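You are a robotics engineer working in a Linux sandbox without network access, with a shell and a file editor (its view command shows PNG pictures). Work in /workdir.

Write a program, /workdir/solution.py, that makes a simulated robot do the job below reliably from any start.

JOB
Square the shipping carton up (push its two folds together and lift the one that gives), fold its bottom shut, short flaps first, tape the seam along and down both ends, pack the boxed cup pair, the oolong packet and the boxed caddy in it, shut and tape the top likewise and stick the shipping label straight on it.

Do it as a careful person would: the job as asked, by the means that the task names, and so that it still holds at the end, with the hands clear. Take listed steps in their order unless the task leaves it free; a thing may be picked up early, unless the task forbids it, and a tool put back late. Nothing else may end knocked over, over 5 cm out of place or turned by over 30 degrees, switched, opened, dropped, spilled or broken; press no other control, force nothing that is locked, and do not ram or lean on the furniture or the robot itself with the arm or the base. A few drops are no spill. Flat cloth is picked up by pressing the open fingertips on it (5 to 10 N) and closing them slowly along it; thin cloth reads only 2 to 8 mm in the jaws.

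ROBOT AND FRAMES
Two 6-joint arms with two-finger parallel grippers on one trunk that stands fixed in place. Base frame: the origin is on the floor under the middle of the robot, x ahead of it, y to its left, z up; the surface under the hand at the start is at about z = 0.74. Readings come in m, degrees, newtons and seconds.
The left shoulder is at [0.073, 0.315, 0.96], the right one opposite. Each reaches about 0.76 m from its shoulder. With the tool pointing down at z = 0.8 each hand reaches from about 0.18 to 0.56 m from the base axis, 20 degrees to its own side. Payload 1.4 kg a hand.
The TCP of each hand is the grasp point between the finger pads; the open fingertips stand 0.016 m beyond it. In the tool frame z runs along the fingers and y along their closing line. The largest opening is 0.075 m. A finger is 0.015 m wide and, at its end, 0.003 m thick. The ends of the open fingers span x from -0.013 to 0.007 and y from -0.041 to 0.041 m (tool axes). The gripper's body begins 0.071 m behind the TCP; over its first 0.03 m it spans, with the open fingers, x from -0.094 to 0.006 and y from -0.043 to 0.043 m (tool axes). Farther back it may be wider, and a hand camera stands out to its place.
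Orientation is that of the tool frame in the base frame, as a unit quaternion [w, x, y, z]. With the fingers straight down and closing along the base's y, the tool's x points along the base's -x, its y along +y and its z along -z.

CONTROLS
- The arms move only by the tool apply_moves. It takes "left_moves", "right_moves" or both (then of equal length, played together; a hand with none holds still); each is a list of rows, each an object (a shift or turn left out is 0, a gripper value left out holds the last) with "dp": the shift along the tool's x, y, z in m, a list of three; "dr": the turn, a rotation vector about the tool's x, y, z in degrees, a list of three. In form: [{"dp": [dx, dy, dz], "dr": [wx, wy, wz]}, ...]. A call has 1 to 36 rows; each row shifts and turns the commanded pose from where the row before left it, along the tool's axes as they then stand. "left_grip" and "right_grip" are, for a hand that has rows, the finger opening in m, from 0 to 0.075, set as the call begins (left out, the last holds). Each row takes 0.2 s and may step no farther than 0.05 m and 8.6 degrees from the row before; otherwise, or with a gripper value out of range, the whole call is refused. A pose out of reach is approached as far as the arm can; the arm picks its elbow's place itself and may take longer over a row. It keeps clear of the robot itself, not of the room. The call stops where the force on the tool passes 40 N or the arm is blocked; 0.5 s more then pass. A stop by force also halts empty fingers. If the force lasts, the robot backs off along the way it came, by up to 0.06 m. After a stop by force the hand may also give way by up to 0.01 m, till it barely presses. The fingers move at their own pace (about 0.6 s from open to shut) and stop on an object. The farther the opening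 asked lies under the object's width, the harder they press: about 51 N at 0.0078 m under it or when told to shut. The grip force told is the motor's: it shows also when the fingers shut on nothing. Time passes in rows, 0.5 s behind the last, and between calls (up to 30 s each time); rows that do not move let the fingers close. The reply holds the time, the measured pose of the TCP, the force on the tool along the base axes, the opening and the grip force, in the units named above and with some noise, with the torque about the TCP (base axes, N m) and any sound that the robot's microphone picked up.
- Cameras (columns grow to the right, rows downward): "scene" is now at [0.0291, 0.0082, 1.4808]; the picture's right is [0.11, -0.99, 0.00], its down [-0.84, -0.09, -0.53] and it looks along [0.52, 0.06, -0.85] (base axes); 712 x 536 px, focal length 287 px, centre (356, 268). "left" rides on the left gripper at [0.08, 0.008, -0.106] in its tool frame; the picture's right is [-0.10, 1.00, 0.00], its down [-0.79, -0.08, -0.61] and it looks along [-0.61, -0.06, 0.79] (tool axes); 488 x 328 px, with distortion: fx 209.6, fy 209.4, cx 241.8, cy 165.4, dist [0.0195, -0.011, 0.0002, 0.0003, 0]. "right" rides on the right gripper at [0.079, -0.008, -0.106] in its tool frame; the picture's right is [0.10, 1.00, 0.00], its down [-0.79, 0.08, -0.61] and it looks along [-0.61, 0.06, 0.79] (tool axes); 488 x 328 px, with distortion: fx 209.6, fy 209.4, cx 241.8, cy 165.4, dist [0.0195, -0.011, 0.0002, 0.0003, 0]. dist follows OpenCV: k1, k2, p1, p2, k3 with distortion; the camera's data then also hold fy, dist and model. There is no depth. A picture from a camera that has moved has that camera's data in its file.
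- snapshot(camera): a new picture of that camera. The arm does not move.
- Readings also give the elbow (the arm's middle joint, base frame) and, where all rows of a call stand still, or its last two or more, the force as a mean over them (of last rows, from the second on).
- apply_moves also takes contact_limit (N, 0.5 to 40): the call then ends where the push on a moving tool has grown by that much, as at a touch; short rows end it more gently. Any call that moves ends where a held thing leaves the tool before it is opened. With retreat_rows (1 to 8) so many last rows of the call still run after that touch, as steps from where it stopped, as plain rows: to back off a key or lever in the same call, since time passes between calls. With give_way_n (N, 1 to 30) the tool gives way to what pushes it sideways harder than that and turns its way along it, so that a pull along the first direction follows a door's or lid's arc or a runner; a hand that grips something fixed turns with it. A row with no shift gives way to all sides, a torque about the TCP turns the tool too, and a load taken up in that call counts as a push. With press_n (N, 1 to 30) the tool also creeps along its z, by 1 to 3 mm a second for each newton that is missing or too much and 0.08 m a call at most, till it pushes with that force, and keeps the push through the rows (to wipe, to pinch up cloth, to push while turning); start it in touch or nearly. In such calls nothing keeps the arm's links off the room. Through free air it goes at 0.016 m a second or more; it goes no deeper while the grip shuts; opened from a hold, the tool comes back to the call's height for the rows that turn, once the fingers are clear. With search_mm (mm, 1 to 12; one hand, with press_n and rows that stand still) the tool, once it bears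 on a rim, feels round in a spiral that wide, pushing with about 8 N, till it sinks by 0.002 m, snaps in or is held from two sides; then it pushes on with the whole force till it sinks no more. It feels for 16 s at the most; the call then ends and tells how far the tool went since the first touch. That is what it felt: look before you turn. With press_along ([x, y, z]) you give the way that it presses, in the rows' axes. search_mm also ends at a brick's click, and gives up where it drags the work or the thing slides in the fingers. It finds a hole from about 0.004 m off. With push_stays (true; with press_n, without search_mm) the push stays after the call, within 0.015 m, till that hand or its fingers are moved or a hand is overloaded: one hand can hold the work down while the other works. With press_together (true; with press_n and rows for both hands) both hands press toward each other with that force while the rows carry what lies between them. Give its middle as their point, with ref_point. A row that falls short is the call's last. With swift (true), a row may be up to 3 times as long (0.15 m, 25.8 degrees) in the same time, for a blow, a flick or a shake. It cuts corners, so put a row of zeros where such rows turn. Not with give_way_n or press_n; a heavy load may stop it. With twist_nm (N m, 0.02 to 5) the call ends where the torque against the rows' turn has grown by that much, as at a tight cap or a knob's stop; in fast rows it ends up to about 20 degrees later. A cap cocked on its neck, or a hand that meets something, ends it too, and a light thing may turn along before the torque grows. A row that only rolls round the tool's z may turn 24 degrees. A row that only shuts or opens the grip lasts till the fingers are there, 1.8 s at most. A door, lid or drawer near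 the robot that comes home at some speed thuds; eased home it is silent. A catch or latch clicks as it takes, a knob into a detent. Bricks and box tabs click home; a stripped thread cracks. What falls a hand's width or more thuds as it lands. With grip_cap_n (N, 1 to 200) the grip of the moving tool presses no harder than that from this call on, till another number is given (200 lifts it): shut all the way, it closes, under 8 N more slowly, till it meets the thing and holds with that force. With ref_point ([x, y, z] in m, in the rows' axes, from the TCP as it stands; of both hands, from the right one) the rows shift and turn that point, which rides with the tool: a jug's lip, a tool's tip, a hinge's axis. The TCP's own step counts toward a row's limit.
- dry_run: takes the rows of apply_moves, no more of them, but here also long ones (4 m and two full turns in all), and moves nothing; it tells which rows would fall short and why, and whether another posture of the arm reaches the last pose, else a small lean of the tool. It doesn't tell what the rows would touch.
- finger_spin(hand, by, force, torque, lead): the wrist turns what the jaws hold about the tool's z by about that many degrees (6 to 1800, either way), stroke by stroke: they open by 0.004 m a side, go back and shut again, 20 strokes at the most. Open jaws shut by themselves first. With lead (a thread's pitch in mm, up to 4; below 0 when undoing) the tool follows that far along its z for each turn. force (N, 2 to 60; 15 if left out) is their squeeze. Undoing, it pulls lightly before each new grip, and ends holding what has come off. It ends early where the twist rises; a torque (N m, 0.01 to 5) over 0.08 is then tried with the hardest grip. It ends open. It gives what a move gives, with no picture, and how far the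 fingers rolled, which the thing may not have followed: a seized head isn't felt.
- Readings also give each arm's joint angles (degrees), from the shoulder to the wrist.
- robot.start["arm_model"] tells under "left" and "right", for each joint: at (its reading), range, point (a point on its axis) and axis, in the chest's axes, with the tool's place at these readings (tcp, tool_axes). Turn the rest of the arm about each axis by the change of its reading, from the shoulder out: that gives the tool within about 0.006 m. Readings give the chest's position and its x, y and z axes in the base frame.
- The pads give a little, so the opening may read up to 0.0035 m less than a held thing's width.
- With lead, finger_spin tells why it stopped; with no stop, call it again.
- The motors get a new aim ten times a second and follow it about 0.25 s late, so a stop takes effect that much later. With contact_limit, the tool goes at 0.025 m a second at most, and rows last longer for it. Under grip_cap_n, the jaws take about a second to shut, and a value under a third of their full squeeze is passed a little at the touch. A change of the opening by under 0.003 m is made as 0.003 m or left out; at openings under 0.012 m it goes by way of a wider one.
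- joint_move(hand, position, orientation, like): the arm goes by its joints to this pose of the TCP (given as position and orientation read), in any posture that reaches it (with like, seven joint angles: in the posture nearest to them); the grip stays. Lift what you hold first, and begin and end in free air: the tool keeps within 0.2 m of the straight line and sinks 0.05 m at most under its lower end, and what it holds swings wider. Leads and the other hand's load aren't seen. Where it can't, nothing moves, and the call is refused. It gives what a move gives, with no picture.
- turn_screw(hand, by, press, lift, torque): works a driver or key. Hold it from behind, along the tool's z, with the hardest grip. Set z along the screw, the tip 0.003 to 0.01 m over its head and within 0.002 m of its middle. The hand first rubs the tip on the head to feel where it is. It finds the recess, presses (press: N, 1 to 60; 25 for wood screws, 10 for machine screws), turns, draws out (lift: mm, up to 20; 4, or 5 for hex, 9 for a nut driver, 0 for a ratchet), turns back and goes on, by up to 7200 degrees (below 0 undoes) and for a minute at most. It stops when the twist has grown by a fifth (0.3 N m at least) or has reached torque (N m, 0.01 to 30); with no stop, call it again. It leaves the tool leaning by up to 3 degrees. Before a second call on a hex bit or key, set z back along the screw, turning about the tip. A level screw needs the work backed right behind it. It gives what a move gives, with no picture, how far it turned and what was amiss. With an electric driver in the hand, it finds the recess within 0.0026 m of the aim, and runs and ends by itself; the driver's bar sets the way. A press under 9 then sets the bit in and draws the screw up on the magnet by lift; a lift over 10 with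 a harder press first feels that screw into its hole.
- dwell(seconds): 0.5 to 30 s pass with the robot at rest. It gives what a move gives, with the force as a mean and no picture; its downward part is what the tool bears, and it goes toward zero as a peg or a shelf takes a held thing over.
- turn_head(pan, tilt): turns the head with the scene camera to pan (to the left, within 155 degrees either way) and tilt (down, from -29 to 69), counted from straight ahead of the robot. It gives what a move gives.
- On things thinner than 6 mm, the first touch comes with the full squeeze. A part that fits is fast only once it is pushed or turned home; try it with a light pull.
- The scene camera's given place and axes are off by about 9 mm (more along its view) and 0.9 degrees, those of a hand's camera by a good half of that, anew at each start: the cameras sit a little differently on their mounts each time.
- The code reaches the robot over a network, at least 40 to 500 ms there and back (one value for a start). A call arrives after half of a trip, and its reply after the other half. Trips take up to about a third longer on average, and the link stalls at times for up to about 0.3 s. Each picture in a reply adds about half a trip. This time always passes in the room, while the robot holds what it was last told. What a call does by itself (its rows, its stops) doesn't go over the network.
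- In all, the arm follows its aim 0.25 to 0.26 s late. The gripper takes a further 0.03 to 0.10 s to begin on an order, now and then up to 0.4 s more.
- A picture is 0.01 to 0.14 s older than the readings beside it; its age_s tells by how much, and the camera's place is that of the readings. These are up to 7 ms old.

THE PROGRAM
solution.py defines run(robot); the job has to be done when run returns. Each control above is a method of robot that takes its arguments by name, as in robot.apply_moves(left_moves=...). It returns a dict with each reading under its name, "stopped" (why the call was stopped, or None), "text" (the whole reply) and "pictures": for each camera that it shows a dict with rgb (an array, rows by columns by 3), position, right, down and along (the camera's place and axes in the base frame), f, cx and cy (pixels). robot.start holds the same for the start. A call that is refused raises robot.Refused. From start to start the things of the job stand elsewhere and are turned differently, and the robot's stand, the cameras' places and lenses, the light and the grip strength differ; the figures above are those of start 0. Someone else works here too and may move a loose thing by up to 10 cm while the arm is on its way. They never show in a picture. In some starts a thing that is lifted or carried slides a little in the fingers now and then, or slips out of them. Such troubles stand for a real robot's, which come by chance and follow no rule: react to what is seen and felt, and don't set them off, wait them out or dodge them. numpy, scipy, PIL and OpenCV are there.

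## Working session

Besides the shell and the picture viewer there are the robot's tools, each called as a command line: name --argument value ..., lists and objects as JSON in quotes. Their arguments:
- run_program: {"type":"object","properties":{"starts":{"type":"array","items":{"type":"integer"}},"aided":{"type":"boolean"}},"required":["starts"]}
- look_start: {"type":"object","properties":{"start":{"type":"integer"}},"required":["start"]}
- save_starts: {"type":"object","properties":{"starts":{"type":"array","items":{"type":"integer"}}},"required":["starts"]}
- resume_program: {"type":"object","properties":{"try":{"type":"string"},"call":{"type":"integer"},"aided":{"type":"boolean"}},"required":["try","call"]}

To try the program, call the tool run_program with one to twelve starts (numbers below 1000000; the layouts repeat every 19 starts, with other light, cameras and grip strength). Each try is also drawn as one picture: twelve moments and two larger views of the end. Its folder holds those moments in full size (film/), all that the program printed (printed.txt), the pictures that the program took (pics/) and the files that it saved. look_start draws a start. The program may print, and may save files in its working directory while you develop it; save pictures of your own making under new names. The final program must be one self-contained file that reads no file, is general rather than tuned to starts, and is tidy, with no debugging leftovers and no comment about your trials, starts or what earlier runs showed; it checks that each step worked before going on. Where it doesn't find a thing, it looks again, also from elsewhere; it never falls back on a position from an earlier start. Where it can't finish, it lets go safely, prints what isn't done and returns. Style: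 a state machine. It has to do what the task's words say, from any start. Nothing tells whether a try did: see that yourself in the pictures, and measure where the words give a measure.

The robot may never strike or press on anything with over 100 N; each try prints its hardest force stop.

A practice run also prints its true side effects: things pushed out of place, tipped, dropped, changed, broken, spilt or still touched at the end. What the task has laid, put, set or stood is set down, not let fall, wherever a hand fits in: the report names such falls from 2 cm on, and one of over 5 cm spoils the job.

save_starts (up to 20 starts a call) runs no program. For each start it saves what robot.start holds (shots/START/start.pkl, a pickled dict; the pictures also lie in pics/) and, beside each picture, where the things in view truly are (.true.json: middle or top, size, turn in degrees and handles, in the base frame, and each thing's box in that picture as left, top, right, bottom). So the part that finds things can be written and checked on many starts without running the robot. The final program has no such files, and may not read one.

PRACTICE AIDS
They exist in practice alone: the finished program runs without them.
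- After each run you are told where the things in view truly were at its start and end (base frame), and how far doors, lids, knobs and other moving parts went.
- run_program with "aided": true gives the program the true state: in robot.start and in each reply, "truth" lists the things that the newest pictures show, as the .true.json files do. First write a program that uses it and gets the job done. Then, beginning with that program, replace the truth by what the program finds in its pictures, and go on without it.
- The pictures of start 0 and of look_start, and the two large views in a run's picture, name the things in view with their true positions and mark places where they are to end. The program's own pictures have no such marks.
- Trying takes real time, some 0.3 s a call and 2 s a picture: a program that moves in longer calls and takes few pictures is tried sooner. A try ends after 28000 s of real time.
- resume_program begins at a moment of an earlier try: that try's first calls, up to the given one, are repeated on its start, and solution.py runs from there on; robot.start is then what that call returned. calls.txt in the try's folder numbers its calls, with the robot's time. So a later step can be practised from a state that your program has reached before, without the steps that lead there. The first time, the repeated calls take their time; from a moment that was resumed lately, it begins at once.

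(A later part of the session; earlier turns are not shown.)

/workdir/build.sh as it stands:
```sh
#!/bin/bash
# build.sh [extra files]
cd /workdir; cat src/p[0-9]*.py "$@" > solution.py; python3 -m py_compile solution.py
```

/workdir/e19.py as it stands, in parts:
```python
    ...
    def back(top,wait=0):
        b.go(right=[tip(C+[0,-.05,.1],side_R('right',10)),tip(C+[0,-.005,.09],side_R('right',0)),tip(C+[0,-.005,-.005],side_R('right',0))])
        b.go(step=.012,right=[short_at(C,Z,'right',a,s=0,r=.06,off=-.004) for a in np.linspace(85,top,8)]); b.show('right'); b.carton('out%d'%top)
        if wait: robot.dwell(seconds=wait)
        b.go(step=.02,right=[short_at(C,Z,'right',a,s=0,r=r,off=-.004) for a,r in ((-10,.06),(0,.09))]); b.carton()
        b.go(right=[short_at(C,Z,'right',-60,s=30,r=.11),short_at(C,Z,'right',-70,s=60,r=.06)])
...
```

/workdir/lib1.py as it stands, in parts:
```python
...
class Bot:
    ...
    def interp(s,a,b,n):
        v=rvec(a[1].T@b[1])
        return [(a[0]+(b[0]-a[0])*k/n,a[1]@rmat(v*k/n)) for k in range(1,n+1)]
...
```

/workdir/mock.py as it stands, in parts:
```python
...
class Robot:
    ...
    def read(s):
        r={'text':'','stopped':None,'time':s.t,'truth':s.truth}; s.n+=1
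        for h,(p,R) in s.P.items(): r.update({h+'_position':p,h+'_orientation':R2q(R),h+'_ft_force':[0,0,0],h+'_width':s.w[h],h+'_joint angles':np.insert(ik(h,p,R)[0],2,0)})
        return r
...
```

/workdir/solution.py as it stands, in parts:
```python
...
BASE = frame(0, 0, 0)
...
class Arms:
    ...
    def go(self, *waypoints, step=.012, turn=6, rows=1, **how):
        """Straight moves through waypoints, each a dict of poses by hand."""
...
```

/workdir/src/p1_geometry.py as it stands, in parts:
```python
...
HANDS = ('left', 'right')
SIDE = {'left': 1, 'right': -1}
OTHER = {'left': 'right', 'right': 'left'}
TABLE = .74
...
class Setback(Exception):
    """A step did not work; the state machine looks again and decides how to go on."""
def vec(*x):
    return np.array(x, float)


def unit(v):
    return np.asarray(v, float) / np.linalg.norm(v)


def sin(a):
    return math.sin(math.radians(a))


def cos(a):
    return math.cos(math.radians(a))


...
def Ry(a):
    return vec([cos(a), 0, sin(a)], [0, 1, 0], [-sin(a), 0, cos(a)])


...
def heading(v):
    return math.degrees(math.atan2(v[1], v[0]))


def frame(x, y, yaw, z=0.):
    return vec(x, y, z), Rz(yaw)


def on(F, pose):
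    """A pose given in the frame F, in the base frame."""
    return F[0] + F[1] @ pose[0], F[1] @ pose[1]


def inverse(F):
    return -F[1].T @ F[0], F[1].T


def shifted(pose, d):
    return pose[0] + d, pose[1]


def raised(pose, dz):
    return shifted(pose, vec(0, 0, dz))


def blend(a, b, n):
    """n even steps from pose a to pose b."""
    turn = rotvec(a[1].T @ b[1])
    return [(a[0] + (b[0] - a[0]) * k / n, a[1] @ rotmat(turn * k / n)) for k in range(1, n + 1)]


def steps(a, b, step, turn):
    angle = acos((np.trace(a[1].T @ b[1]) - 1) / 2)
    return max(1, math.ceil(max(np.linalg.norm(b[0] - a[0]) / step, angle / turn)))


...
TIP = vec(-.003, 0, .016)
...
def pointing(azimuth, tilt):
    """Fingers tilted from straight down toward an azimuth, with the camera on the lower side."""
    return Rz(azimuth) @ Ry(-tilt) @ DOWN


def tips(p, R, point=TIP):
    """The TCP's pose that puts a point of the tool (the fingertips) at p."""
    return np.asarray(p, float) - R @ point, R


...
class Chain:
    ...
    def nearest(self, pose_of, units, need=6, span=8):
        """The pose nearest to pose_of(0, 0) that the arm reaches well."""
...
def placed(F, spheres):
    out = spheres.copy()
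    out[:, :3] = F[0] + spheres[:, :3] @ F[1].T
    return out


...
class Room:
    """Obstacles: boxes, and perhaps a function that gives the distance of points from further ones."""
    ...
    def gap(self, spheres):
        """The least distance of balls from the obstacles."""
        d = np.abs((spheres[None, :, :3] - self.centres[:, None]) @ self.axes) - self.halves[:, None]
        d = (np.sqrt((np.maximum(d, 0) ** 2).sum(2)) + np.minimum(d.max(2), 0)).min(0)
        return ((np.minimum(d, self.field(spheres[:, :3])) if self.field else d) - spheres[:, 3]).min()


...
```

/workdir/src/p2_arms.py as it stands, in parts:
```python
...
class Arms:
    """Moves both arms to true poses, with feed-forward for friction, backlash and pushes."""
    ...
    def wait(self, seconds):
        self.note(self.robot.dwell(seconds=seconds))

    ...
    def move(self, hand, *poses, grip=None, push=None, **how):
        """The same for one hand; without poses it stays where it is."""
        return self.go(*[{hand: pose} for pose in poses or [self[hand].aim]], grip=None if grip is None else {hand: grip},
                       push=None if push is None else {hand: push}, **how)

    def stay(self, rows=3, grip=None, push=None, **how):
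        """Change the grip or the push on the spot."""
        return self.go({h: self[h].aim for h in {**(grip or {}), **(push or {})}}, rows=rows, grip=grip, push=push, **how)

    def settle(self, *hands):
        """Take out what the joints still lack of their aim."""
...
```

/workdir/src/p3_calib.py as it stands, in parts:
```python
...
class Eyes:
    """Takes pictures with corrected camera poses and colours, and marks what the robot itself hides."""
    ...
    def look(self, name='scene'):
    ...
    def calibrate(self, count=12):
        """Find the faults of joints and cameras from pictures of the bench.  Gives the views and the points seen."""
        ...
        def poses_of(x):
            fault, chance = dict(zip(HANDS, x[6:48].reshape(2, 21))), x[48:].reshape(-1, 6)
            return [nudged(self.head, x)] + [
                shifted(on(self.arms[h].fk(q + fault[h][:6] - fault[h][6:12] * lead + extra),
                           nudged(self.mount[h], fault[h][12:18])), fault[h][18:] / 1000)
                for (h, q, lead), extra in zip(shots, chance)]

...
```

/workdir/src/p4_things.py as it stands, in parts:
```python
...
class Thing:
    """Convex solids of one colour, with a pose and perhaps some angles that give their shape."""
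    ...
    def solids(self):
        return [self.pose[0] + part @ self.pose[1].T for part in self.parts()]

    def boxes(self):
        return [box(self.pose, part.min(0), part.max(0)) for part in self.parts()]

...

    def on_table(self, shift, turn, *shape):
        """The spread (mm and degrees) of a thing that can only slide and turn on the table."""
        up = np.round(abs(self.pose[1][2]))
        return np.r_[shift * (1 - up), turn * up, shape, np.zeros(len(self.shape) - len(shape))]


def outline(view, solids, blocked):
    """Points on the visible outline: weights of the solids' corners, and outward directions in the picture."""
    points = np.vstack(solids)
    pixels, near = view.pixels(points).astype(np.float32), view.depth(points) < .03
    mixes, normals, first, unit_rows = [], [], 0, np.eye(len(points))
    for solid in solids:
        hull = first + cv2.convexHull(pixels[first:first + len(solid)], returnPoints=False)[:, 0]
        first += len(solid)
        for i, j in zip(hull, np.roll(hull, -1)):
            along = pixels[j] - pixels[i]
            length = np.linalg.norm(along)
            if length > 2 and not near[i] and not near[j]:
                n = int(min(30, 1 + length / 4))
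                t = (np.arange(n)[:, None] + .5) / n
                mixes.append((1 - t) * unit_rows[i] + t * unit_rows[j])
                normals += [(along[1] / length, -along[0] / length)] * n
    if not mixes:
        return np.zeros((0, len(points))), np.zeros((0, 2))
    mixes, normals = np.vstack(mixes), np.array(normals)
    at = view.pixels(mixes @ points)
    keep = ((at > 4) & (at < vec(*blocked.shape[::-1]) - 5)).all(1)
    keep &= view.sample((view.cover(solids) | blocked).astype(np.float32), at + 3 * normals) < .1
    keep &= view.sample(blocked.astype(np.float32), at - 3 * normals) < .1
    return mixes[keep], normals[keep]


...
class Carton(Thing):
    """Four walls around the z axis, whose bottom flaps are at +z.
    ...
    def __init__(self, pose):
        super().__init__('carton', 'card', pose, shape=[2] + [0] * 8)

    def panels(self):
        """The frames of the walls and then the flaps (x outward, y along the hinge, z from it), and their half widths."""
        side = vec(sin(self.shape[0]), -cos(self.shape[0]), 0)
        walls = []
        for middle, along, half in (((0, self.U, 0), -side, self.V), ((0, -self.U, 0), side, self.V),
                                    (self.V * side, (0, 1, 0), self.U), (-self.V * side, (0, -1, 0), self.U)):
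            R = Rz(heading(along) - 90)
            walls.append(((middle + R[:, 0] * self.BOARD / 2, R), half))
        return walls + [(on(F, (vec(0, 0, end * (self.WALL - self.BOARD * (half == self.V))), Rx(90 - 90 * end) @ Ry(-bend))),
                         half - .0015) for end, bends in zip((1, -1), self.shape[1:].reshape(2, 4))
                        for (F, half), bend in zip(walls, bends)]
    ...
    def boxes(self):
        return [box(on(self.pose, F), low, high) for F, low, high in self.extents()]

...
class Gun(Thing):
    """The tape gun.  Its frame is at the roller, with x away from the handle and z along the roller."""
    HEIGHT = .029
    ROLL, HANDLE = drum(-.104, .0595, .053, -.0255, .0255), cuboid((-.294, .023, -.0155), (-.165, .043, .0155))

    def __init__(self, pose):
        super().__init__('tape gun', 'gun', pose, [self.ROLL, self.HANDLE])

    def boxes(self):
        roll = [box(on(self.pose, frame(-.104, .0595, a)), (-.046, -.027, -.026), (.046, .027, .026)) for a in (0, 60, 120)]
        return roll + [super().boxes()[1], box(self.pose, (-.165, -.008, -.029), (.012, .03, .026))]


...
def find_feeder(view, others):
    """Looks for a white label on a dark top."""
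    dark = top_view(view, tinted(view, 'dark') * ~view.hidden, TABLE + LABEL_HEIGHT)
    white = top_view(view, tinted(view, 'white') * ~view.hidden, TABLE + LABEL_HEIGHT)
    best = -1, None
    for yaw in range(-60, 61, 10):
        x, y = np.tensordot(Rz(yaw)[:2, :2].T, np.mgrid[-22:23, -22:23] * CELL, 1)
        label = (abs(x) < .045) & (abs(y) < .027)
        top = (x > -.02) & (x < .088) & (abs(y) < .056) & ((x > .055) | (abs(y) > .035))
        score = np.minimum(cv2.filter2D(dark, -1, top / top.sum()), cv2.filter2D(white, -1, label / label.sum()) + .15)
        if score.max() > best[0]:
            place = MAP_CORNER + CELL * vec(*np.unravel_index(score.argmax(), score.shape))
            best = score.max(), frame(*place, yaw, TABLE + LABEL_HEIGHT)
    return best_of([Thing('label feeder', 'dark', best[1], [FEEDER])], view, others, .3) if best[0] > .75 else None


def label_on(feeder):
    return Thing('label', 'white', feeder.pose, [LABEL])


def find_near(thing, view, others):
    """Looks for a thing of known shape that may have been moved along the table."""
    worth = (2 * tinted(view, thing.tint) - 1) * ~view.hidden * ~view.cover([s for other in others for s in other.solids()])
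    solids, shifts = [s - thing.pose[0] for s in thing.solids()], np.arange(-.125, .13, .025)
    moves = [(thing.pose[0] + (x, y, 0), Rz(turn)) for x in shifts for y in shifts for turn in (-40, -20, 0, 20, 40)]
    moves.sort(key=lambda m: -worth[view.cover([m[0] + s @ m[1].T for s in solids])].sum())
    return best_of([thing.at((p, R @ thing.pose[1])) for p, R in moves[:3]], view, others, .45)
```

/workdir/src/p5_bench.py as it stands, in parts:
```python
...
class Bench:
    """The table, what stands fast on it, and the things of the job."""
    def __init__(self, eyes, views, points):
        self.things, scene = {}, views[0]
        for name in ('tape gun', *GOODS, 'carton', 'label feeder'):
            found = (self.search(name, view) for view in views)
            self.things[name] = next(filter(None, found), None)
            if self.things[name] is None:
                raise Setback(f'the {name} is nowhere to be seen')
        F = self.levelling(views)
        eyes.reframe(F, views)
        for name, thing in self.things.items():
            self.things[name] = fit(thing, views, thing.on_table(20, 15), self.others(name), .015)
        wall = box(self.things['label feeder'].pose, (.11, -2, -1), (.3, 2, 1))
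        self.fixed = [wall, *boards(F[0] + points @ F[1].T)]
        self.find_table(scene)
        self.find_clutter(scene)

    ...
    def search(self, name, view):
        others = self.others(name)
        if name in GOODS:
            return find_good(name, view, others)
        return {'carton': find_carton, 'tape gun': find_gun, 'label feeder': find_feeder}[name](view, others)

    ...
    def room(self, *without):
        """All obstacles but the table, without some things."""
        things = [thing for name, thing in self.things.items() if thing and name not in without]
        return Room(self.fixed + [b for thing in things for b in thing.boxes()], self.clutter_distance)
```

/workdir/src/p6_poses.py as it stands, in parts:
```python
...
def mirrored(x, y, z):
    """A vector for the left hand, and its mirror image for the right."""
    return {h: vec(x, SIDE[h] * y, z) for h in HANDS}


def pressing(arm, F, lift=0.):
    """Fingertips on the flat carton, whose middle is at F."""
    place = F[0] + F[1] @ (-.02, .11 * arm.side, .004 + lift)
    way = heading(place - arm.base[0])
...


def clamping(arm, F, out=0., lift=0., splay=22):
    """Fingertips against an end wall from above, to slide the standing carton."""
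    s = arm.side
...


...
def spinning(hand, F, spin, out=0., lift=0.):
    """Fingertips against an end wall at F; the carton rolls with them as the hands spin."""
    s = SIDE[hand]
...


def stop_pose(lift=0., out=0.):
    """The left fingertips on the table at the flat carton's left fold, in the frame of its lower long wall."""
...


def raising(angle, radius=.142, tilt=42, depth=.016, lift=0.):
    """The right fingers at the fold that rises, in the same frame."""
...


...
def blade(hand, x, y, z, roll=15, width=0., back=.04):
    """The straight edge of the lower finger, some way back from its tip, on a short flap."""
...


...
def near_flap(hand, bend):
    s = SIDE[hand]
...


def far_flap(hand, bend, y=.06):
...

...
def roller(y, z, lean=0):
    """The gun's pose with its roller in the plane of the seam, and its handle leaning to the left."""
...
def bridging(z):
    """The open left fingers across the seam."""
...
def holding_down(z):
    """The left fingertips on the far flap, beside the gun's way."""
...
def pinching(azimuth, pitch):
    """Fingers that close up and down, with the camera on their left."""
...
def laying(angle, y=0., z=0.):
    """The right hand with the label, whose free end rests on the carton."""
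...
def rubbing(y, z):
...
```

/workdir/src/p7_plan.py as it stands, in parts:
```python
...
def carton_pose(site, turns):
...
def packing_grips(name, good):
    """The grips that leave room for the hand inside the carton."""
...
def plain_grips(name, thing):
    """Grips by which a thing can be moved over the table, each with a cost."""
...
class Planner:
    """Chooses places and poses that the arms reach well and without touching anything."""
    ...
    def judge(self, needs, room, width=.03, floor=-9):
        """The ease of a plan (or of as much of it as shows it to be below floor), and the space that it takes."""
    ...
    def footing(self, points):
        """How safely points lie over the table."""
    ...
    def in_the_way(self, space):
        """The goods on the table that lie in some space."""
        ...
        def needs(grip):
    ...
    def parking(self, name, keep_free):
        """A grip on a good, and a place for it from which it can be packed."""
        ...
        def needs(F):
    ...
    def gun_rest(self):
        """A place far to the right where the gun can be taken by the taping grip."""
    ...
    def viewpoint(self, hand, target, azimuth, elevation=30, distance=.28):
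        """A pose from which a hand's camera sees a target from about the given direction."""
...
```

```bash
cd /workdir && cat > ed.py <<'E'
def sub(f,a,b,n=1):
    f='/workdir/src/'+[x for x in __import__('os').listdir('/workdir/src') if x.startswith(f)][0]
    s=open(f).read(); assert s.count(a)>=1,(f,a)
    assert n==0 or s.count(a)==1,('not unique',f,a)
    open(f,'w').write(s.replace(a,b))
def between(f,a,b,new):
    """replace from the start of a up to the start of b"""
    f='/workdir/src/'+[x for x in __import__('os').listdir('/workdir/src') if x.startswith(f)][0]
    s=open(f).read(); assert s.count(a)==1,(f,a,s.count(a)); i=s.index(a); j=s.index(b,i+1) if b else len(s)
    open(f,'w').write(s[:i]+new+s[j:])
E
python3 - <<'E'
from ed import *
between('p4','    def on_table(','\n\ndef outline','''    def play(self):
        """How far each angle of its shape may be off."""
        return ()

    def on_table(self, shift, turn):
        """The spread (mm and degrees) of a thing that can only slide and turn on the table."""
        up = np.round(abs(self.pose[1][2]))
        return np.r_[shift * (1 - up), turn * up, self.play()]
''')
sub('p4','''shape=[2] + [0] * 8)
''','''shape=[2] + [0] * 8)
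        self.taped = 0                         # how many of its two seams are taped

    def play(self):
        return vec(1 if self.taped else 6, *[6 * (self.taped <= end) for end in (0, 1) for _ in range(4)]) * (not self.flat)

    def varied(self, x):
        """As it is squared up, the middle of a lying carton rises."""
        other = super().varied(x)
        other.pose = raised(other.pose, round(abs(self.pose[1][2, 0])) * self.V * (sin(other.shape[0]) - sin(self.shape[0])))
        return other
''')
E
cat > src/p8_worker.py <<'E'

# ---------------------------------------------------------------- looking and handling

FOOTPRINT = vec(*itertools.product((-.075, .075), (-.1, .1), (0,), (0,)))
IN_THE_AIR = .9                                # the height of the carton's middle while it is rolled over
SWEEP = vec(*[(.141 * cos(a), y, .141 * sin(a), 0) for a in range(0, 360, 15) for y in (-.1, -.035, .035, .1)])
UPWARD = vec(0, 0, 1)


class Worker:
    """Keeps track of the things of the job, and moves them about."""

    def __init__(self, robot):
        self.arms = Arms(robot)
        self.eyes = Eyes(robot, self.arms)
        self.bench = self.plan = None
        self.turns = 0                         # quarter turns that the carton has been rolled
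        self.held = {}                         # by hand: a thing, and the tool's pose in its frame

    @property
    def carton(self):
        return self.bench.things['carton']

    @property
    def site(self):
        return frame(*self.carton.pose[0][:2], self.carton.yaw)

    def deck(self, site=None, turns=None):
        return raised(site or self.site, MIDDLE[turns or self.turns] + HINGE)

    def expect(self, pose=None, shape=None):
        self.bench.things['carton'] = self.carton.at(pose or self.carton.pose, shape)

    def travel(self, goals, grip=None):
        self.arms.travel(goals, self.bench.room(), grip)

    def park(self, *hands):
        self.arms.park(self.bench.room(), hands or HANDS)

    # ---- looking

    def views(self, *hands):
        return [self.eyes.look(name) for name in ('scene', *hands)]

    def watch(self, target, elevation=30):
        """Views of a place from the head and from both sides."""
        self.travel({h: self.plan.viewpoint(h, target, self.carton.yaw + 120 * SIDE[h], elevation) for h in HANDS})
        return self.views(*HANDS)

    def others(self, name):
        return self.bench.others(name) + [self.in_hand(h) for h in self.held if self.held[h][0].name != name]

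    def see(self, name, views, doubt=1):
        """Measure a thing where it is expected.  False if the views show that it is not there."""
        thing = self.bench.things[name]
        found = fit(thing, views, doubt * thing.on_table(10, 5), self.others(name), .018 * doubt)
        if found.seen >= 20 and found.match >= .45:
            self.bench.things[name] = found
        return found.seen < 20 or found.match >= .45

    def find(self, name):
        """Search for a thing, from the head and then from either hand."""
        thing = self.bench.things[name]
        for camera in ('scene', *HANDS):
            if camera in HANDS:
                self.travel({camera: self.plan.viewpoint(camera, thing.pose[0], 150 * SIDE[camera], 55, .35)})
            view = self.eyes.look(camera)
            found = self.bench.search(name, view) if name != 'carton' or thing.flat else None
            if found := found or find_near(thing, view, self.others(name)):
                self.bench.things[name] = found
            if camera in HANDS:
                self.park(camera)
            if found:
                return
        raise Setback(f'the {name} is nowhere to be seen')

    def look_round(self):
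        """With the arms drawn back, see where all loose things are."""
        self.park()
        views = self.views()
        for name in ('carton', 'tape gun', *GOODS):
            if self.bench.things[name] and not self.see(name, views):
                self.find(name)

    def approach(self, name, poses_of, grip):
        """Bring hands near a thing, and make sure that it is still there."""
        self.travel(poses_of(), grip)
        before = self.bench.things[name].pose[0]
        if not self.see(name, self.views(*grip)) or np.linalg.norm(self.bench.things[name].pose[0] - before) > .018:
            raise Setback(f'the {name} is not where it was')
        self.arms.go(poses_of())
        self.arms.settle(*grip)

    # ---- things in one hand

    def in_hand(self, hand):
        thing, grip = self.held[hand]
        return thing.at(on(self.arms[hand].pose, inverse(grip)))

    def hold(self, hand, thing, grip):
        self.held[hand], self.arms[hand].load = (thing, grip), placed(inverse(grip), thing.dots())

    def let_go(self, hand, pose):
        thing, _ = self.held.pop(hand)
        self.bench.things[thing.name] = thing.at(pose)
        self.arms[hand].load, self.arms[hand].weight, self.arms[hand].point = None, 0., TIP

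    def check_hold(self, hand, *cameras):
        """Make sure that a hand still holds its thing, and measure how."""
        (thing, grip), arm = self.held[hand], self.arms[hand]
        if arm.width < .008:
            now = self.in_hand(hand)
            self.let_go(hand, frame(*now.pose[0][:2], now.yaw, thing.pose[0][2]))
            raise Setback(f'the {thing.name} is not in the hand')
        views = self.views(hand, *cameras)
        carried = Thing(thing.name, thing.tint, arm.pose, thing.at(inverse(grip)).solids())
        found = fit(carried, views, vec(5, 2, 5, 2, 5, 2), self.others(thing.name), .012)
        if found.seen >= 20 and found.match >= .45:
            self.hold(hand, thing, on(grip, on(inverse(found.pose), arm.pose)))

    def take(self, hand, name, grip):
        arms, things, soft = self.arms, self.bench.things, name in GOODS
        self.approach(name, lambda: {hand: raised(on(things[name].pose, grip), .055)}, {hand: .075 if soft else .05})
        thing, pose = things[name], on(things[name].pose, grip)
        if not arms.move(hand, pose, step=.01):
            raise Setback(f'the hand was stopped over the {name}')
        arms.settle(hand)
        arms.move(hand, grip=0, rows=5, grip_cap_n=15 if soft else 200)
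        self.hold(hand, thing, on(inverse(thing.pose), arms[hand].pose))
        things[name], arms[hand].weight = None, 1 if soft else 4.5
        arms.move(hand, raised(pose, .03))
        self.check_hold(hand)

    def put(self, hand, place, lift=.03):
        """Set the held thing down at a place."""
        arms, thing = self.arms, self.held[hand][0]
        self.travel({hand: raised(on(place, self.held[hand][1]), lift)})
        self.check_hold(hand)
        pose = on(place, self.held[hand][1])
        arms.move(hand, raised(pose, .02))
        arms.settle(hand)
        arms.move(hand, pose, step=.005)
        self.let_go(hand, place)
        arms.move(hand, grip=min(.075, arms[hand].width + (.014 if thing.name in GOODS else .03)), rows=3)
        arms.move(hand, raised(pose, .06))
        self.see(thing.name, self.views(hand))

    def move_gun(self, place):
        grip, _ = self.plan.grip('right', 'tape gun', plain_grips('tape gun', None), place)
        self.take('right', 'tape gun', grip)
        self.put('right', place)

    def move_aside(self, name, keep_free):
        grip, place = self.plan.parking(name, keep_free)
        self.take('left', name, grip)
        self.put('left', place)

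    def clear(self, needs):
        """Move the goods out of the space that a plan takes."""
        _, space = self.plan.judge(needs, self.bench.room('carton', *GOODS))
        for name in self.plan.in_the_way(space):
            self.move_aside(name, space)

    # ---- the carton in both hands

    def holds(self, site, out=0., lift=0.):
        """Where the fingertips take the carton to slide it."""
        if self.carton.flat:
            return {h: pressing(self.arms[h], raised(site, TABLE + .004), lift) for h in HANDS}
        standing_open = self.carton.shape[1 if self.turns == 1 else 5] < 45
        return {h: clamping(self.arms[h], self.deck(site), out, lift, 35 if standing_open else 22) for h in HANDS}

    def sliding(self, needs):
        """Some needs, with those of sliding the carton to where they are met."""
        here, dots = self.site, placed(on(inverse(self.site), self.carton.pose), self.carton.dots())

        def with_slide(site):
            yield self.plan.footing(placed(site, FOOTPRINT))
            yield from needs(site)
            for F in blend(here, site, 2)[::-1]:
                yield placed(F, dots)
                yield self.holds(F)
            yield self.holds(site, .02, .02)
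        return with_slide

    def slide(self, site):
        arms, flat = self.arms, self.carton.flat

        def pushes(F, force):
            return {h: -force * UPWARD if flat else F[1] @ (0, -SIDE[h] * force, 0) for h in HANDS}

        self.approach('carton', lambda: self.holds(self.site, .02, .02), dict.fromkeys(HANDS, 0))
        here, stance = self.site, on(inverse(self.site), self.carton.pose)
        arms.go(self.holds(here), step=.007)
        arms.stay(push=pushes(here, 5))
        way = blend(here, site, steps(here, site, .06, 15))
        for F in way:
            arms.go(self.holds(F), push=pushes(F, 5), hold=int(F is way[-1]))
        arms.stay(2, push=pushes(site, 0))
        arms.go(self.holds(site, .02, .02), self.holds(site, .03, .05))
        self.expect(on(site, stance))

    def prepare(self, needs, yaws):
        """Bring the carton to a place where some needs are met, with one of some headings, and clear that place."""
        for enough in (.8, .4, .2, 0):
            self.look_round()
            ease = self.plan.judge(needs(self.site), self.bench.room('carton', *GOODS))[0]
            if min(abs(self.carton.yaw - yaw) for yaw in yaws) > 9 or self.plan.footing(placed(self.site, FOOTPRINT)) < -1:
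                ease = -9
            if ease >= enough:
                break
            site, best = self.plan.site(self.sliding(needs), self.site, yaws)
            if best < ease + .2:
                break
            self.clear(itertools.chain(self.sliding(needs)(site), [self.holds(self.site, .02, .02)]))
            self.slide(site)
        self.clear(needs(self.site))

    def spindle(self, site, height, spin, out=0.):
        return {h: spinning(h, raised(site, height), spin, out) for h in HANDS}

    def gripping(self, site):
        """The needs of taking the carton up to roll it."""
        return [self.spindle(site, MIDDLE[self.turns], SPIN[0], out) for out in (0, .025)]

    def rolling(self, site):
        """The needs of a quarter turn in the air that ends at a site."""
        yield self.plan.footing(placed(site, FOOTPRINT))
        yield placed(raised(site, IN_THE_AIR), SWEEP)
        yield from (self.spindle(site, IN_THE_AIR, spin) for spin in (*SPIN, -10))
        yield from (self.spindle(site, MIDDLE[self.turns + 1], SPIN[1], out) for out in (0, .025))

    def roll(self, then, yaws):
        """Give the carton a quarter turn about its length, and set it down where it suits the needs that come next."""
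        arms = self.arms
        self.prepare(self.gripping, (0, 10, -10, 20, -20))
        site, ease = self.plan.site(lambda F: itertools.chain(self.rolling(F), then(F)), self.site, yaws)
        if ease < .5:
            site, _ = self.plan.site(self.rolling, self.site, (0, 10, -10))
        self.clear(self.rolling(site))

        def pushes(F, force):
            return {h: F[1] @ (0, -SIDE[h] * force, 0) for h in HANDS}

        low, high = MIDDLE[self.turns:self.turns + 2]
        self.approach('carton', lambda: self.spindle(self.site, low, SPIN[0], .022), dict.fromkeys(HANDS, 0))
        here = self.site
        arms.go(self.spindle(here, low, SPIN[0]), step=.007)
        arms.stay(push=pushes(here, 7))
        arms.go(self.spindle(here, low + .025, SPIN[0]), self.spindle(site, IN_THE_AIR, SPIN[0]), push=pushes(site, 7))
        arms.go(*[self.spindle(site, IN_THE_AIR, spin) for spin in np.linspace(*SPIN, 7)[1:]])
        arms.go(self.spindle(site, high, SPIN[1]), step=.008)
        arms.stay(push=pushes(site, 0))
        arms.go(self.spindle(site, high, SPIN[1], .03))
        self.turns += 1
        self.expect(carton_pose(site, self.turns))
        if not self.see('carton', self.watch(self.carton.pose[0]), 1.5):
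            self.turns -= 1
            self.expect(carton_pose(site, self.turns))
            raise Setback('the carton has not rolled over')
E
cat > src/p9_job.py <<'E'

# ---------------------------------------------------------------- the job

# The roller's way for taping: place along the seam, height, lean of the gun, push along the seam and downward, step.
TAPE_ON = ((-.1145, -.05, 0, 0, 0, .006), (-.1145, -.05, 0, 5, 0, .006), (-.1145, -.018, 0, 4.5, 0, .006),
           (-.1145, .003, 0, 2.5, 0, .005), (-.11, .016, 0, 1, 0, .005), (-.09, .022, 0, 0, 0, .005),
           (-.088, .0175, 0, 0, 7, .006), (-.015, .0175, 5, 0, 8, .008))
TAPE_OFF = ((.08, .0175, 42, 0, 7, .008), (.105, .0175, 48, 0, 3, .005), (.12, .014, 50, 0, 1, .005),
            (.128, -.002, 52, 0, 0, .005), (.1145, -.008, 54, -4, 0, .006), (.1145, -.053, 54, -4.5, 0, .006))


class Job(Worker):
    """The state machine.  Each state is a method that returns the next state, or raises Setback to be tried again."""

    TRIES = 4
    STEPS = {'survey': 'finding the things', 'square': 'squaring the carton', 'fold_bottom': 'folding the bottom',
             'tape_bottom': 'taping the bottom', 'pack': 'packing', 'fold_top': 'folding the top',
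             'tape_top': 'taping the top', 'label': 'labelling', 'tidy': 'putting the tape gun back'}

    def __init__(self, robot):
        super().__init__(robot)
        self.state, self.setbacks = 'survey', collections.Counter()
        self.gun_home = self.gun_rest = None
        self.packed = {}

    def run(self):
        while self.state != 'done':
            try:
                self.state = getattr(self, self.state)()
            except (Setback, self.arms.robot.Refused) as trouble:
                print(f'{self.STEPS[self.state]}: {trouble}')
                self.setbacks[self.state] += 1
                self.back_off()
                if self.setbacks[self.state] >= self.TRIES:
                    print('not done:', ', '.join(list(self.STEPS.values())[list(self.STEPS).index(self.state):]))
                    return
        print('the carton is packed, taped and labelled')

    def back_off(self):
        """Stop pushing, draw the hands back, and set down what they hold."""
        arms = self.arms
        for h in HANDS:
            with contextlib.suppress(Setback):
                place, R = arms[h].aim
                arms.move(h, push=np.zeros(3), rows=2)
                arms.move(h, (place - .02 * R[:, 2] + .04 * UPWARD, R))
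        for h, (thing, _) in list(self.held.items()):
            with contextlib.suppress(Setback):
                self.put(h, thing.pose)
        if self.bench:
            with contextlib.suppress(Setback):
                self.park()

    def survey(self):
        self.bench = Bench(self.eyes, *self.eyes.calibrate())
        self.plan = Planner(self.eyes, self.bench)
        self.gun_home, self.gun_rest = self.bench.things['tape gun'].pose, self.plan.gun_rest()
        return 'square'

    def stage_gun(self):
        """Lay the gun where it leaves room for the carton and can be taken for taping."""
        self.look_round()
        (place, R), (rest, rest_R) = self.bench.things['tape gun'].pose, self.gun_rest
        if np.linalg.norm(place - rest) > .03 or abs(heading((R.T @ rest_R)[:, 0])) > 10:
            self.move_gun(self.gun_rest)

    # ---- squaring

    def lower_wall(self, site):
        return on(site, frame(0, Carton.V * cos(self.carton.shape[0]), 0, TABLE))

    def squaring(self, site):
        wall = self.lower_wall(site)
        yield {'left': on(wall, stop_pose(.02, .008)), 'right': on(wall, raising(0, .154))}
        yield {'left': on(wall, stop_pose()), 'right': on(wall, raising(90))}
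        yield {'right': on(wall, raising(140, tilt=30))}
        yield from (self.spindle(wall, MIDDLE[0] - TABLE, SPIN[0], out) for out in (0, .025))
        yield placed(wall, vec(*itertools.product((-.12, 0, .12), (.1, .2), (.08,), (0,))))

    def square(self):
        self.stage_gun()
        if self.carton.flat:
            self.prepare(self.squaring, (0, 8, -8, 16))
            self.open_up()
        for _ in range(3):
            if not self.see('carton', self.watch(self.carton.pose[0]), 2):
                self.expect(on(self.lower_wall(self.site), (vec(0, -Carton.V, .006), Ry(-90))), [2] + [0] * 8)
                raise Setback('the carton has not opened')
            if abs(self.carton.shape[0] - 90) < 8:
                return 'fold_bottom'
            self.overbend(self.carton.shape[0])
        raise Setback('the carton does not stay square')

    def open_up(self):
        """Squeeze the flat carton's folds together and lift the right one, till the walls stand."""
        arms = self.arms

        def beside(lift):
            wall = self.lower_wall(self.site)
            return {'left': on(wall, stop_pose(lift, .008)), 'right': on(wall, raising(0, .154, lift=lift + .005))}

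        self.approach('carton', lambda: beside(.025), dict.fromkeys(HANDS, 0))
        wall = self.lower_wall(self.site)
        arms.go(beside(0), step=.005)
        arms.settle(*HANDS)

        def lift(angle, force, grip=None, **how):
            push = force * wall[1] @ unit((0, .2 + .14 * cos(angle), -.14 * sin(angle)))
            arms.go({'left': on(wall, stop_pose()), 'right': on(wall, raising(angle, **how))}, rows=3, grip=grip,
                    push={'left': (*-push[:2], -3), 'right': push})

        lift(2, 6)
        for angle, force in ((8, 8), (8, 14), (12, 14), (20, 12), (30, 9), (45, 6), (60, 4)):
            lift(angle, force)
        lift(75, 3, {'right': .035}, radius=.144, depth=.004)
        lift(90, 3, radius=.144, depth=.004)
        lift(110, 2, radius=.144, depth=.006)
        arms.go({'left': on(wall, stop_pose(.012, .025)), 'right': on(wall, raising(118, .144, 36, .008))},
                push={'left': np.zeros(3), 'right': -5 * UPWARD})
        arms.move('left', on(wall, stop_pose(.03, .11)), step=.025)
        self.bend_to(wall, 118, 135)

    def bend_to(self, wall, start, end):
        """With the upper fold between the right fingers, bend the walls beyond square and ease them back."""
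        def fork(angle, lift=0.):
            return on(wall, raising(angle, .144, np.interp(angle, (100, 130), (42, 30)), .008, lift))

        self.arms.move('right', *map(fork, np.linspace(start, end, 5)), push=-3 * UPWARD)
        self.arms.move('right', *map(fork, np.linspace(end, 88, 6)), push=np.zeros(3))
        self.arms.move('right', shifted(fork(88), -.05 * fork(88)[1][:, 2]))
        self.expect(carton_pose(frame(*wall[0][:2], heading(wall[1][:, 0])), 0), [88] + [0] * 8)

    def overbend(self, angle):
        def fork(back):
            pose = on(self.lower_wall(self.site), raising(self.carton.shape[0], .144, 42, .008))
            return {'right': shifted(pose, -back * pose[1][:, 2])}

        self.park('left')
        self.approach('carton', lambda: fork(.04), {'right': .035})
        self.arms.go(fork(0), step=.008)
        self.bend_to(self.lower_wall(self.site), angle, np.clip(90 + 45 * np.sign(90 - angle) + 90 - angle, 35, 155))

    # ---- folding

    def folding(self, site):
        turns = 3 if self.carton.taped else 1
        deck, (first, second) = self.deck(site, turns), HANDS if turns == 1 else HANDS[::-1]
        for poses in ({first: blade(first, -.022, .14, .058, 10, .075, 0), second: blade(second, -.018, .14, .058, 15, 0, 0)},
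                      {first: blade(first, -.022, .1, 0, 15, .075), second: blade(second, .034, .1, 0)},
                      {first: blade(first, -.022, .1, 0, 66, .024)}, {first: near_flap(first, 5)},
                      {first: near_flap(first, 91), second: far_flap(second, -15, .13)}, {second: far_flap(second, 86)}):
            yield {h: on(deck, pose) for h, pose in poses.items()}
        yield placed(deck, FOOTPRINT + (0, 0, Carton.FLAP, .01))

    def fold_bottom(self):
        if self.turns == 0:
            self.roll(self.folding, (0, 8, -8))
        self.fold_flaps(*HANDS)
        return 'tape_bottom'

    def fold_top(self):
        self.fold_flaps(*HANDS[::-1])
        return 'tape_top'

    def bend_flaps(self, *bends):
        shape, first = self.carton.shape.copy(), 1 if self.turns == 1 else 5
        shape[first:first + 4] = bends[:2] + (bends[2:] if self.turns == 1 else bends[:1:-1])
        self.expect(shape=shape)

    def fold_flaps(self, first, second):
        """Fold both short flaps in, then the near long flap, then the far one."""
        arms = self.arms
        self.prepare(self.folding, (0, 8, -8))

        def blades(y, z, roll=10, back=0.):
            return {first: on(self.deck(), blade(first, -.022, y, z, roll, .075, back)),
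                    second: on(self.deck(), blade(second, -.018, y, z, 15, 0, back))}

        self.approach('carton', lambda: blades(.135, .058), {first: .075, second: 0})
        deck = self.deck()
        arms.go(blades(.1, .058), blades(.075, .054), blades(.055, .037), step=.01,
                push={h: deck[1] @ v for h, v in mirrored(0, -2, -1).items()})
        arms.go(blades(.052, .012), blades(.1, 0, 15, .04), step=.01, push=dict.fromkeys(HANDS, -8 * UPWARD))

        # The second hand changes to the far side of its flap, to make room for the near long flap.
        for places, push in ((((-.018, .06, .035, 0), (.008, .075, .055, 0), (.034, .07, .052, 0)), 0),
                             (((.034, .055, .03, 0), (.034, .1, 0, .04)), -8)):
            arms.move(second, *[on(deck, blade(second, x, y, z, back=back)) for x, y, z, back in places], push=push * UPWARD)

        # The first hand rolls, so that its upper finger leans the near long flap over its short flap, and leaves.
        for roll, width in ((30, .067), (45, .05), (58, .034), (66, .024)):
            arms.move(first, on(deck, blade(first, -.022, .1, 0, roll, width)), rows=3, grip=width)
        arms.wait(4)
        arms.go({first: on(deck, blade(first, -.027, .1, .003, 35, .07)), second: arms[second].aim}, rows=3, grip={first: .07},
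                push={first: np.zeros(3), second: -12 * UPWARD})
        arms.move(first, *[on(deck, blade(first, -.027, y, z, 30, .07)) for y, z in ((.12, .02), (.165, .045))])
        self.bend_flaps(95, 95, 0, 27)

        arms.travel({first: on(deck, near_flap(first, 0))}, self.bench.room(), {first: 0})
        arms.settle(first)
        self.push_flap(first, -1, lambda bend: on(deck, near_flap(first, bend)), 25, 76)
        away = [shifted(arms[second].aim, deck[1] @ (x, SIDE[second] * y, z)) for x, y, z in ((.005, .01, .03), (.01, .07, .07))]
        arms.move(second, *away, push=np.zeros(3))
        arms.move(first, on(deck, near_flap(first, 91)), step=.01, push=-12 * UPWARD)
        self.bend_flaps(90, 90, 0, 90)

        self.see('carton', self.views(second))
        deck = self.deck()
        arms.move(second, *[on(deck, far_flap(second, -15, y)) for y in (.13, .06)], step=.02)
        arms.settle(second)
        self.push_flap(second, 1, lambda bend: on(deck, far_flap(second, bend)), 0, 86)
        arms.wait(8)
        arms.go(*[{first: on(deck, near_flap(first, bend)), second: on(deck, far_flap(second, bend))} for bend in (70, 45, 30)],
                push=dict.fromkeys(HANDS, np.zeros(3)))
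        arms.go({h: shifted(arms[h].aim, deck[1] @ v) for h, v in mirrored(0, .08, .03).items()}, step=.025)
        self.bend_flaps(88, 88, 52, 52)
        if not self.see('carton', self.watch(deck[0])):
            raise Setback('the flaps are not folded in')

    def push_flap(self, hand, side, pose_at, bend, end):
        """Push the near (-1) or far (1) long flap in, no harder than needed, while the other hand holds the carton."""
        arms, other, axes = self.arms, OTHER[hand], self.deck()[1]
        arms.move(hand, pose_at(bend), step=.008)
        anchor, force, aim, bends = arms[other].pose[0], 6, bend, np.arange(-10, 100, 2.)
        arc = vec(*[pose_at(b)[0] for b in bends])
        for _ in range(14):
            aim = max(aim, min(bend + 14, end + 6))
            push = force * vec(-side * cos(bend + 8), 0, -sin(bend + 8))
            arms.go({hand: pose_at(aim), other: arms[other].aim}, step=.006, rows=2,
                    push={hand: axes @ push, other: axes @ (-1.1 * push[0], 0, -14)})
            place = arms[hand].pose[0] - (arms[other].pose[0] - anchor) * (.5, .5, 0)
            bend = bends[np.linalg.norm(((place - arc) @ axes)[:, ::2], axis=1).argmin()]
            if bend >= end:
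                return
            force = np.clip(force + np.clip((aim - bend - 3) / 4, -1.5, 2), 4, 15)

    # ---- taping

    def taping(self, site):
        deck, dots = self.deck(site), Gun(BASE).dots()
        for left, places in ((holding_down(0), ((.1145, -.053, 54), (.128, -.002, 52), (.16, .05, 20))),
                             (bridging(0), ((-.15, -.05, 0), (-.015, .0175, 5)))):
            for place in places:
                gun = on(deck, roller(*place))
                yield {'left': on(deck, left), 'right': on(gun, TAPING_GRIP)}
                yield placed(gun, dots)
        yield {'left': on(deck, bridging(.075))}

    def tape_bottom(self):
        self.tape_seam()
        return 'pack'

    def tape_top(self):
        self.tape_seam()
        return 'label'

    def tape_seam(self):
        """Tape up the right end, along the seam and down the left end, while the left hand holds the flaps shut."""
        arms = self.arms
        self.stage_gun()
        self.prepare(self.taping, (50, 40, 60, 30))
        self.take('right', 'tape gun', TAPING_GRIP)
        self.held.pop('right') if False else None
        gun = self.held['right'][0]
        self.bench.things['tape gun'] = None

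        def gun_at(*place):
            return on(on(self.deck(), roller(*place)), self.held['right'][1])

        def run(way):
            for y, z, lean, along, down, step in way:
                arms.move('right', gun_at(y, z, lean), step=step, rows=3, push=self.deck()[1] @ (0, along, -down))

        self.travel({'right': gun_at(-.15, -.04, 3)})
        self.approach('carton', lambda: {'left': on(self.deck(), bridging(.075))}, {'left': .07})
        for z, width, force in ((.032, .07, 3), (.018, .05, 9), (.006, .035, 15)):
            arms.move('left', on(self.deck(), bridging(z)), step=.007, grip=width, push=-force * UPWARD)
        self.bend_flaps(90, 90, 90, 90)
        self.see('carton', self.views('right'))
        self.check_hold('right', 'left')
        arms['right'].point, deck = inverse(self.held['right'][1])[0], self.deck()
        arms.move('right', gun_at(-.135, -.05, 0))
        arms.settle('right')
        run(TAPE_ON)
        arms.move('left', shifted(arms['left'].aim, deck[1] @ (0, .02, .025)), push=np.zeros(3))
        arms.move('left', (arms['left'].aim[0] + deck[1] @ (.05, 0, 0), on(deck, holding_down(0))[1]), on(deck, holding_down(.03)),
                  step=.025, grip=0)
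        arms.settle('left')
        arms.move('left', on(deck, holding_down(.006)), step=.008)
        arms.move('left', rows=3, push=-13 * UPWARD)
        run(TAPE_OFF)
        for lean in (45, 37, 30, 24):
            arms.heard.clear()
            arms.move('right', gun_at(*TAPE_OFF[-1][:2], lean), turn=3, push=deck[1] @ (0, -3, 0))
            if 'snap' in arms.heard:
                break
        arms.move('right', gun_at(.15, -.045, lean), gun_at(.16, .05, 20), step=.01, push=np.zeros(3))
        arms.move('left', on(deck, holding_down(.05)), push=np.zeros(3))
        self.park('left')
        self.put('right', gun.pose)
        self.carton.taped += 1

    # ---- packing

    def slot(self, name, site):
        """The pose of the hand that sets a good down in the carton."""
        y, z, tilt, azimuth = PACKING[name]
        return on(site, (vec(0, y, TABLE + 2 * Carton.BOARD + z + GOODS[name][1][2] + .002), pointing(azimuth, tilt)))

    def packing(self, site):
        for name in GOODS:
            yield from ({'left': raised(self.slot(name, site), lift)} for lift in (0, .12))

    def pack(self):
        while self.turns < 3:
            self.roll(*((self.gripping, (0, 10, -10)) if self.turns == 1 else (self.packing, (-20, -10, -30))))
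        for name in GOODS:
            if name not in self.packed:
                self.prepare(self.packing, (-20, -10, -30))
                self.pack_good(name)
        return 'fold_top'

    def pack_good(self, name):
        arms = self.arms

        def best_grip():
            return self.plan.grip('left', name, [(0, grip) for grip in packing_grips(name, self.bench.things[name])])

        if best_grip()[1] < .4:
            self.move_aside(name, self.plan.judge(self.packing(self.site), self.bench.room('carton', *GOODS))[1])
        grip = best_grip()[0]
        self.take('left', name, grip)

        def place():
            return on(self.slot(name, self.site), inverse(grip))

        def tool(lift):
            return raised(on(place(), self.held['left'][1]), lift)

        clear = MIDDLE[3] + Carton.WALL + Carton.FLAP + .015 - (place()[0][2] - GOODS[name][1][2] / 2)
        top = arms['left'].nearest(lambda tilt, _: on(tool(clear), (np.zeros(3), Ry(tilt))), (2, 0), need=3)
        self.travel({'left': top})
        self.check_hold('left')
        self.see('carton', self.views('left'))
        arms.move('left', tool(.035))
        arms.settle('left')
        pose = tool(.002)
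        arms.move('left', pose, step=.005)
        self.let_go('left', place())
        self.packed[name], self.bench.things[name] = self.bench.things[name], None
        arms.move('left', grip=min(.075, arms['left'].width + .012), rows=3)
        arms.move('left', raised(pose, .1), top)

    # ---- the label

    def labelling(self, site):
        deck = self.deck(site)
        yield {'right': on(deck, laying(35, z=.03))}
        yield {'right': on(deck, laying(4, -.06, .03)), 'left': on(deck, rubbing(.03, .04))}
        yield {'left': on(deck, rubbing(-.04, 0))}
        yield Room(Gun(self.gun_home).boxes()).gap(placed(site, FOOTPRINT + (0, 0, .78, 0))) / .03

    def label(self):
        arms = self.arms
        self.prepare(self.labelling, (5, -3, 13, 21))

        def pinch(x, z):
            return on(self.bench.things['label feeder'].pose, tips((x - .052, 0, z), pinching(0, 25)))

        self.travel({'right': pinch(-.025, .008)}, {'right': .024})
        arms.settle('right')
        arms.move('right', pinch(.014, 0), step=.005)
        arms.settle('right')
        arms.move('right', grip=0, rows=5, grip_cap_n=15)
        for x, z, step in ((.004, .015, .004), (-.02, .04, .006), (-.08, .07, .01)):
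            arms.move('right', pinch(x, z), step=step)
        arms['right'].load = placed(inverse(pinch(.014, 0)), placed(self.bench.things['label feeder'].pose, label_on(
            self.bench.things['label feeder']).dots())) + (0, 0, 0, .02)
        self.approach('carton', lambda: {'right': on(self.deck(), laying(35, z=.03))}, {'right': 0})
        deck, arms['right'].load = self.deck(), None
        arms.move('right', *[on(deck, laying(angle)) for angle in (35, 28, 20, 12, 4)], step=.005)
        self.travel({'left': on(deck, rubbing(.03, .035))}, {'left': .03})
        arms.settle('left')
        arms.move('left', on(deck, rubbing(.03, .002)), step=.008)
        arms.move('left', on(deck, rubbing(.03, 0)), rows=3, push=-6 * UPWARD)
        arms.move('right', on(deck, laying(4, z=.005)), rows=3, grip=.014)
        arms.move('right', on(deck, laying(4, -.02, .004)), step=.004)
        arms.move('right', on(deck, laying(4, -.06, .03)))
        for y in (.01, -.015, -.04):
            arms.move('left', raised(arms['left'].aim, .012), on(deck, rubbing(y, .012)), push=np.zeros(3))
            arms.move('left', on(deck, rubbing(y, 0)), rows=4, hold=2, push=-6 * UPWARD)
        arms.move('left', on(deck, rubbing(0, .06)), push=np.zeros(3))
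        return 'tidy'

    def tidy(self):
        self.look_round()
        self.move_gun(self.gun_home)
        self.park()
        return 'done'


def run(robot):
    Job(robot).run()
E
sed -i "/self.held.pop('right') if False else None/d; /^        self.bench.things\['tape gun'\] = None$/d" src/p9_job.py
./build.sh && echo ok
```

```text
ok
```

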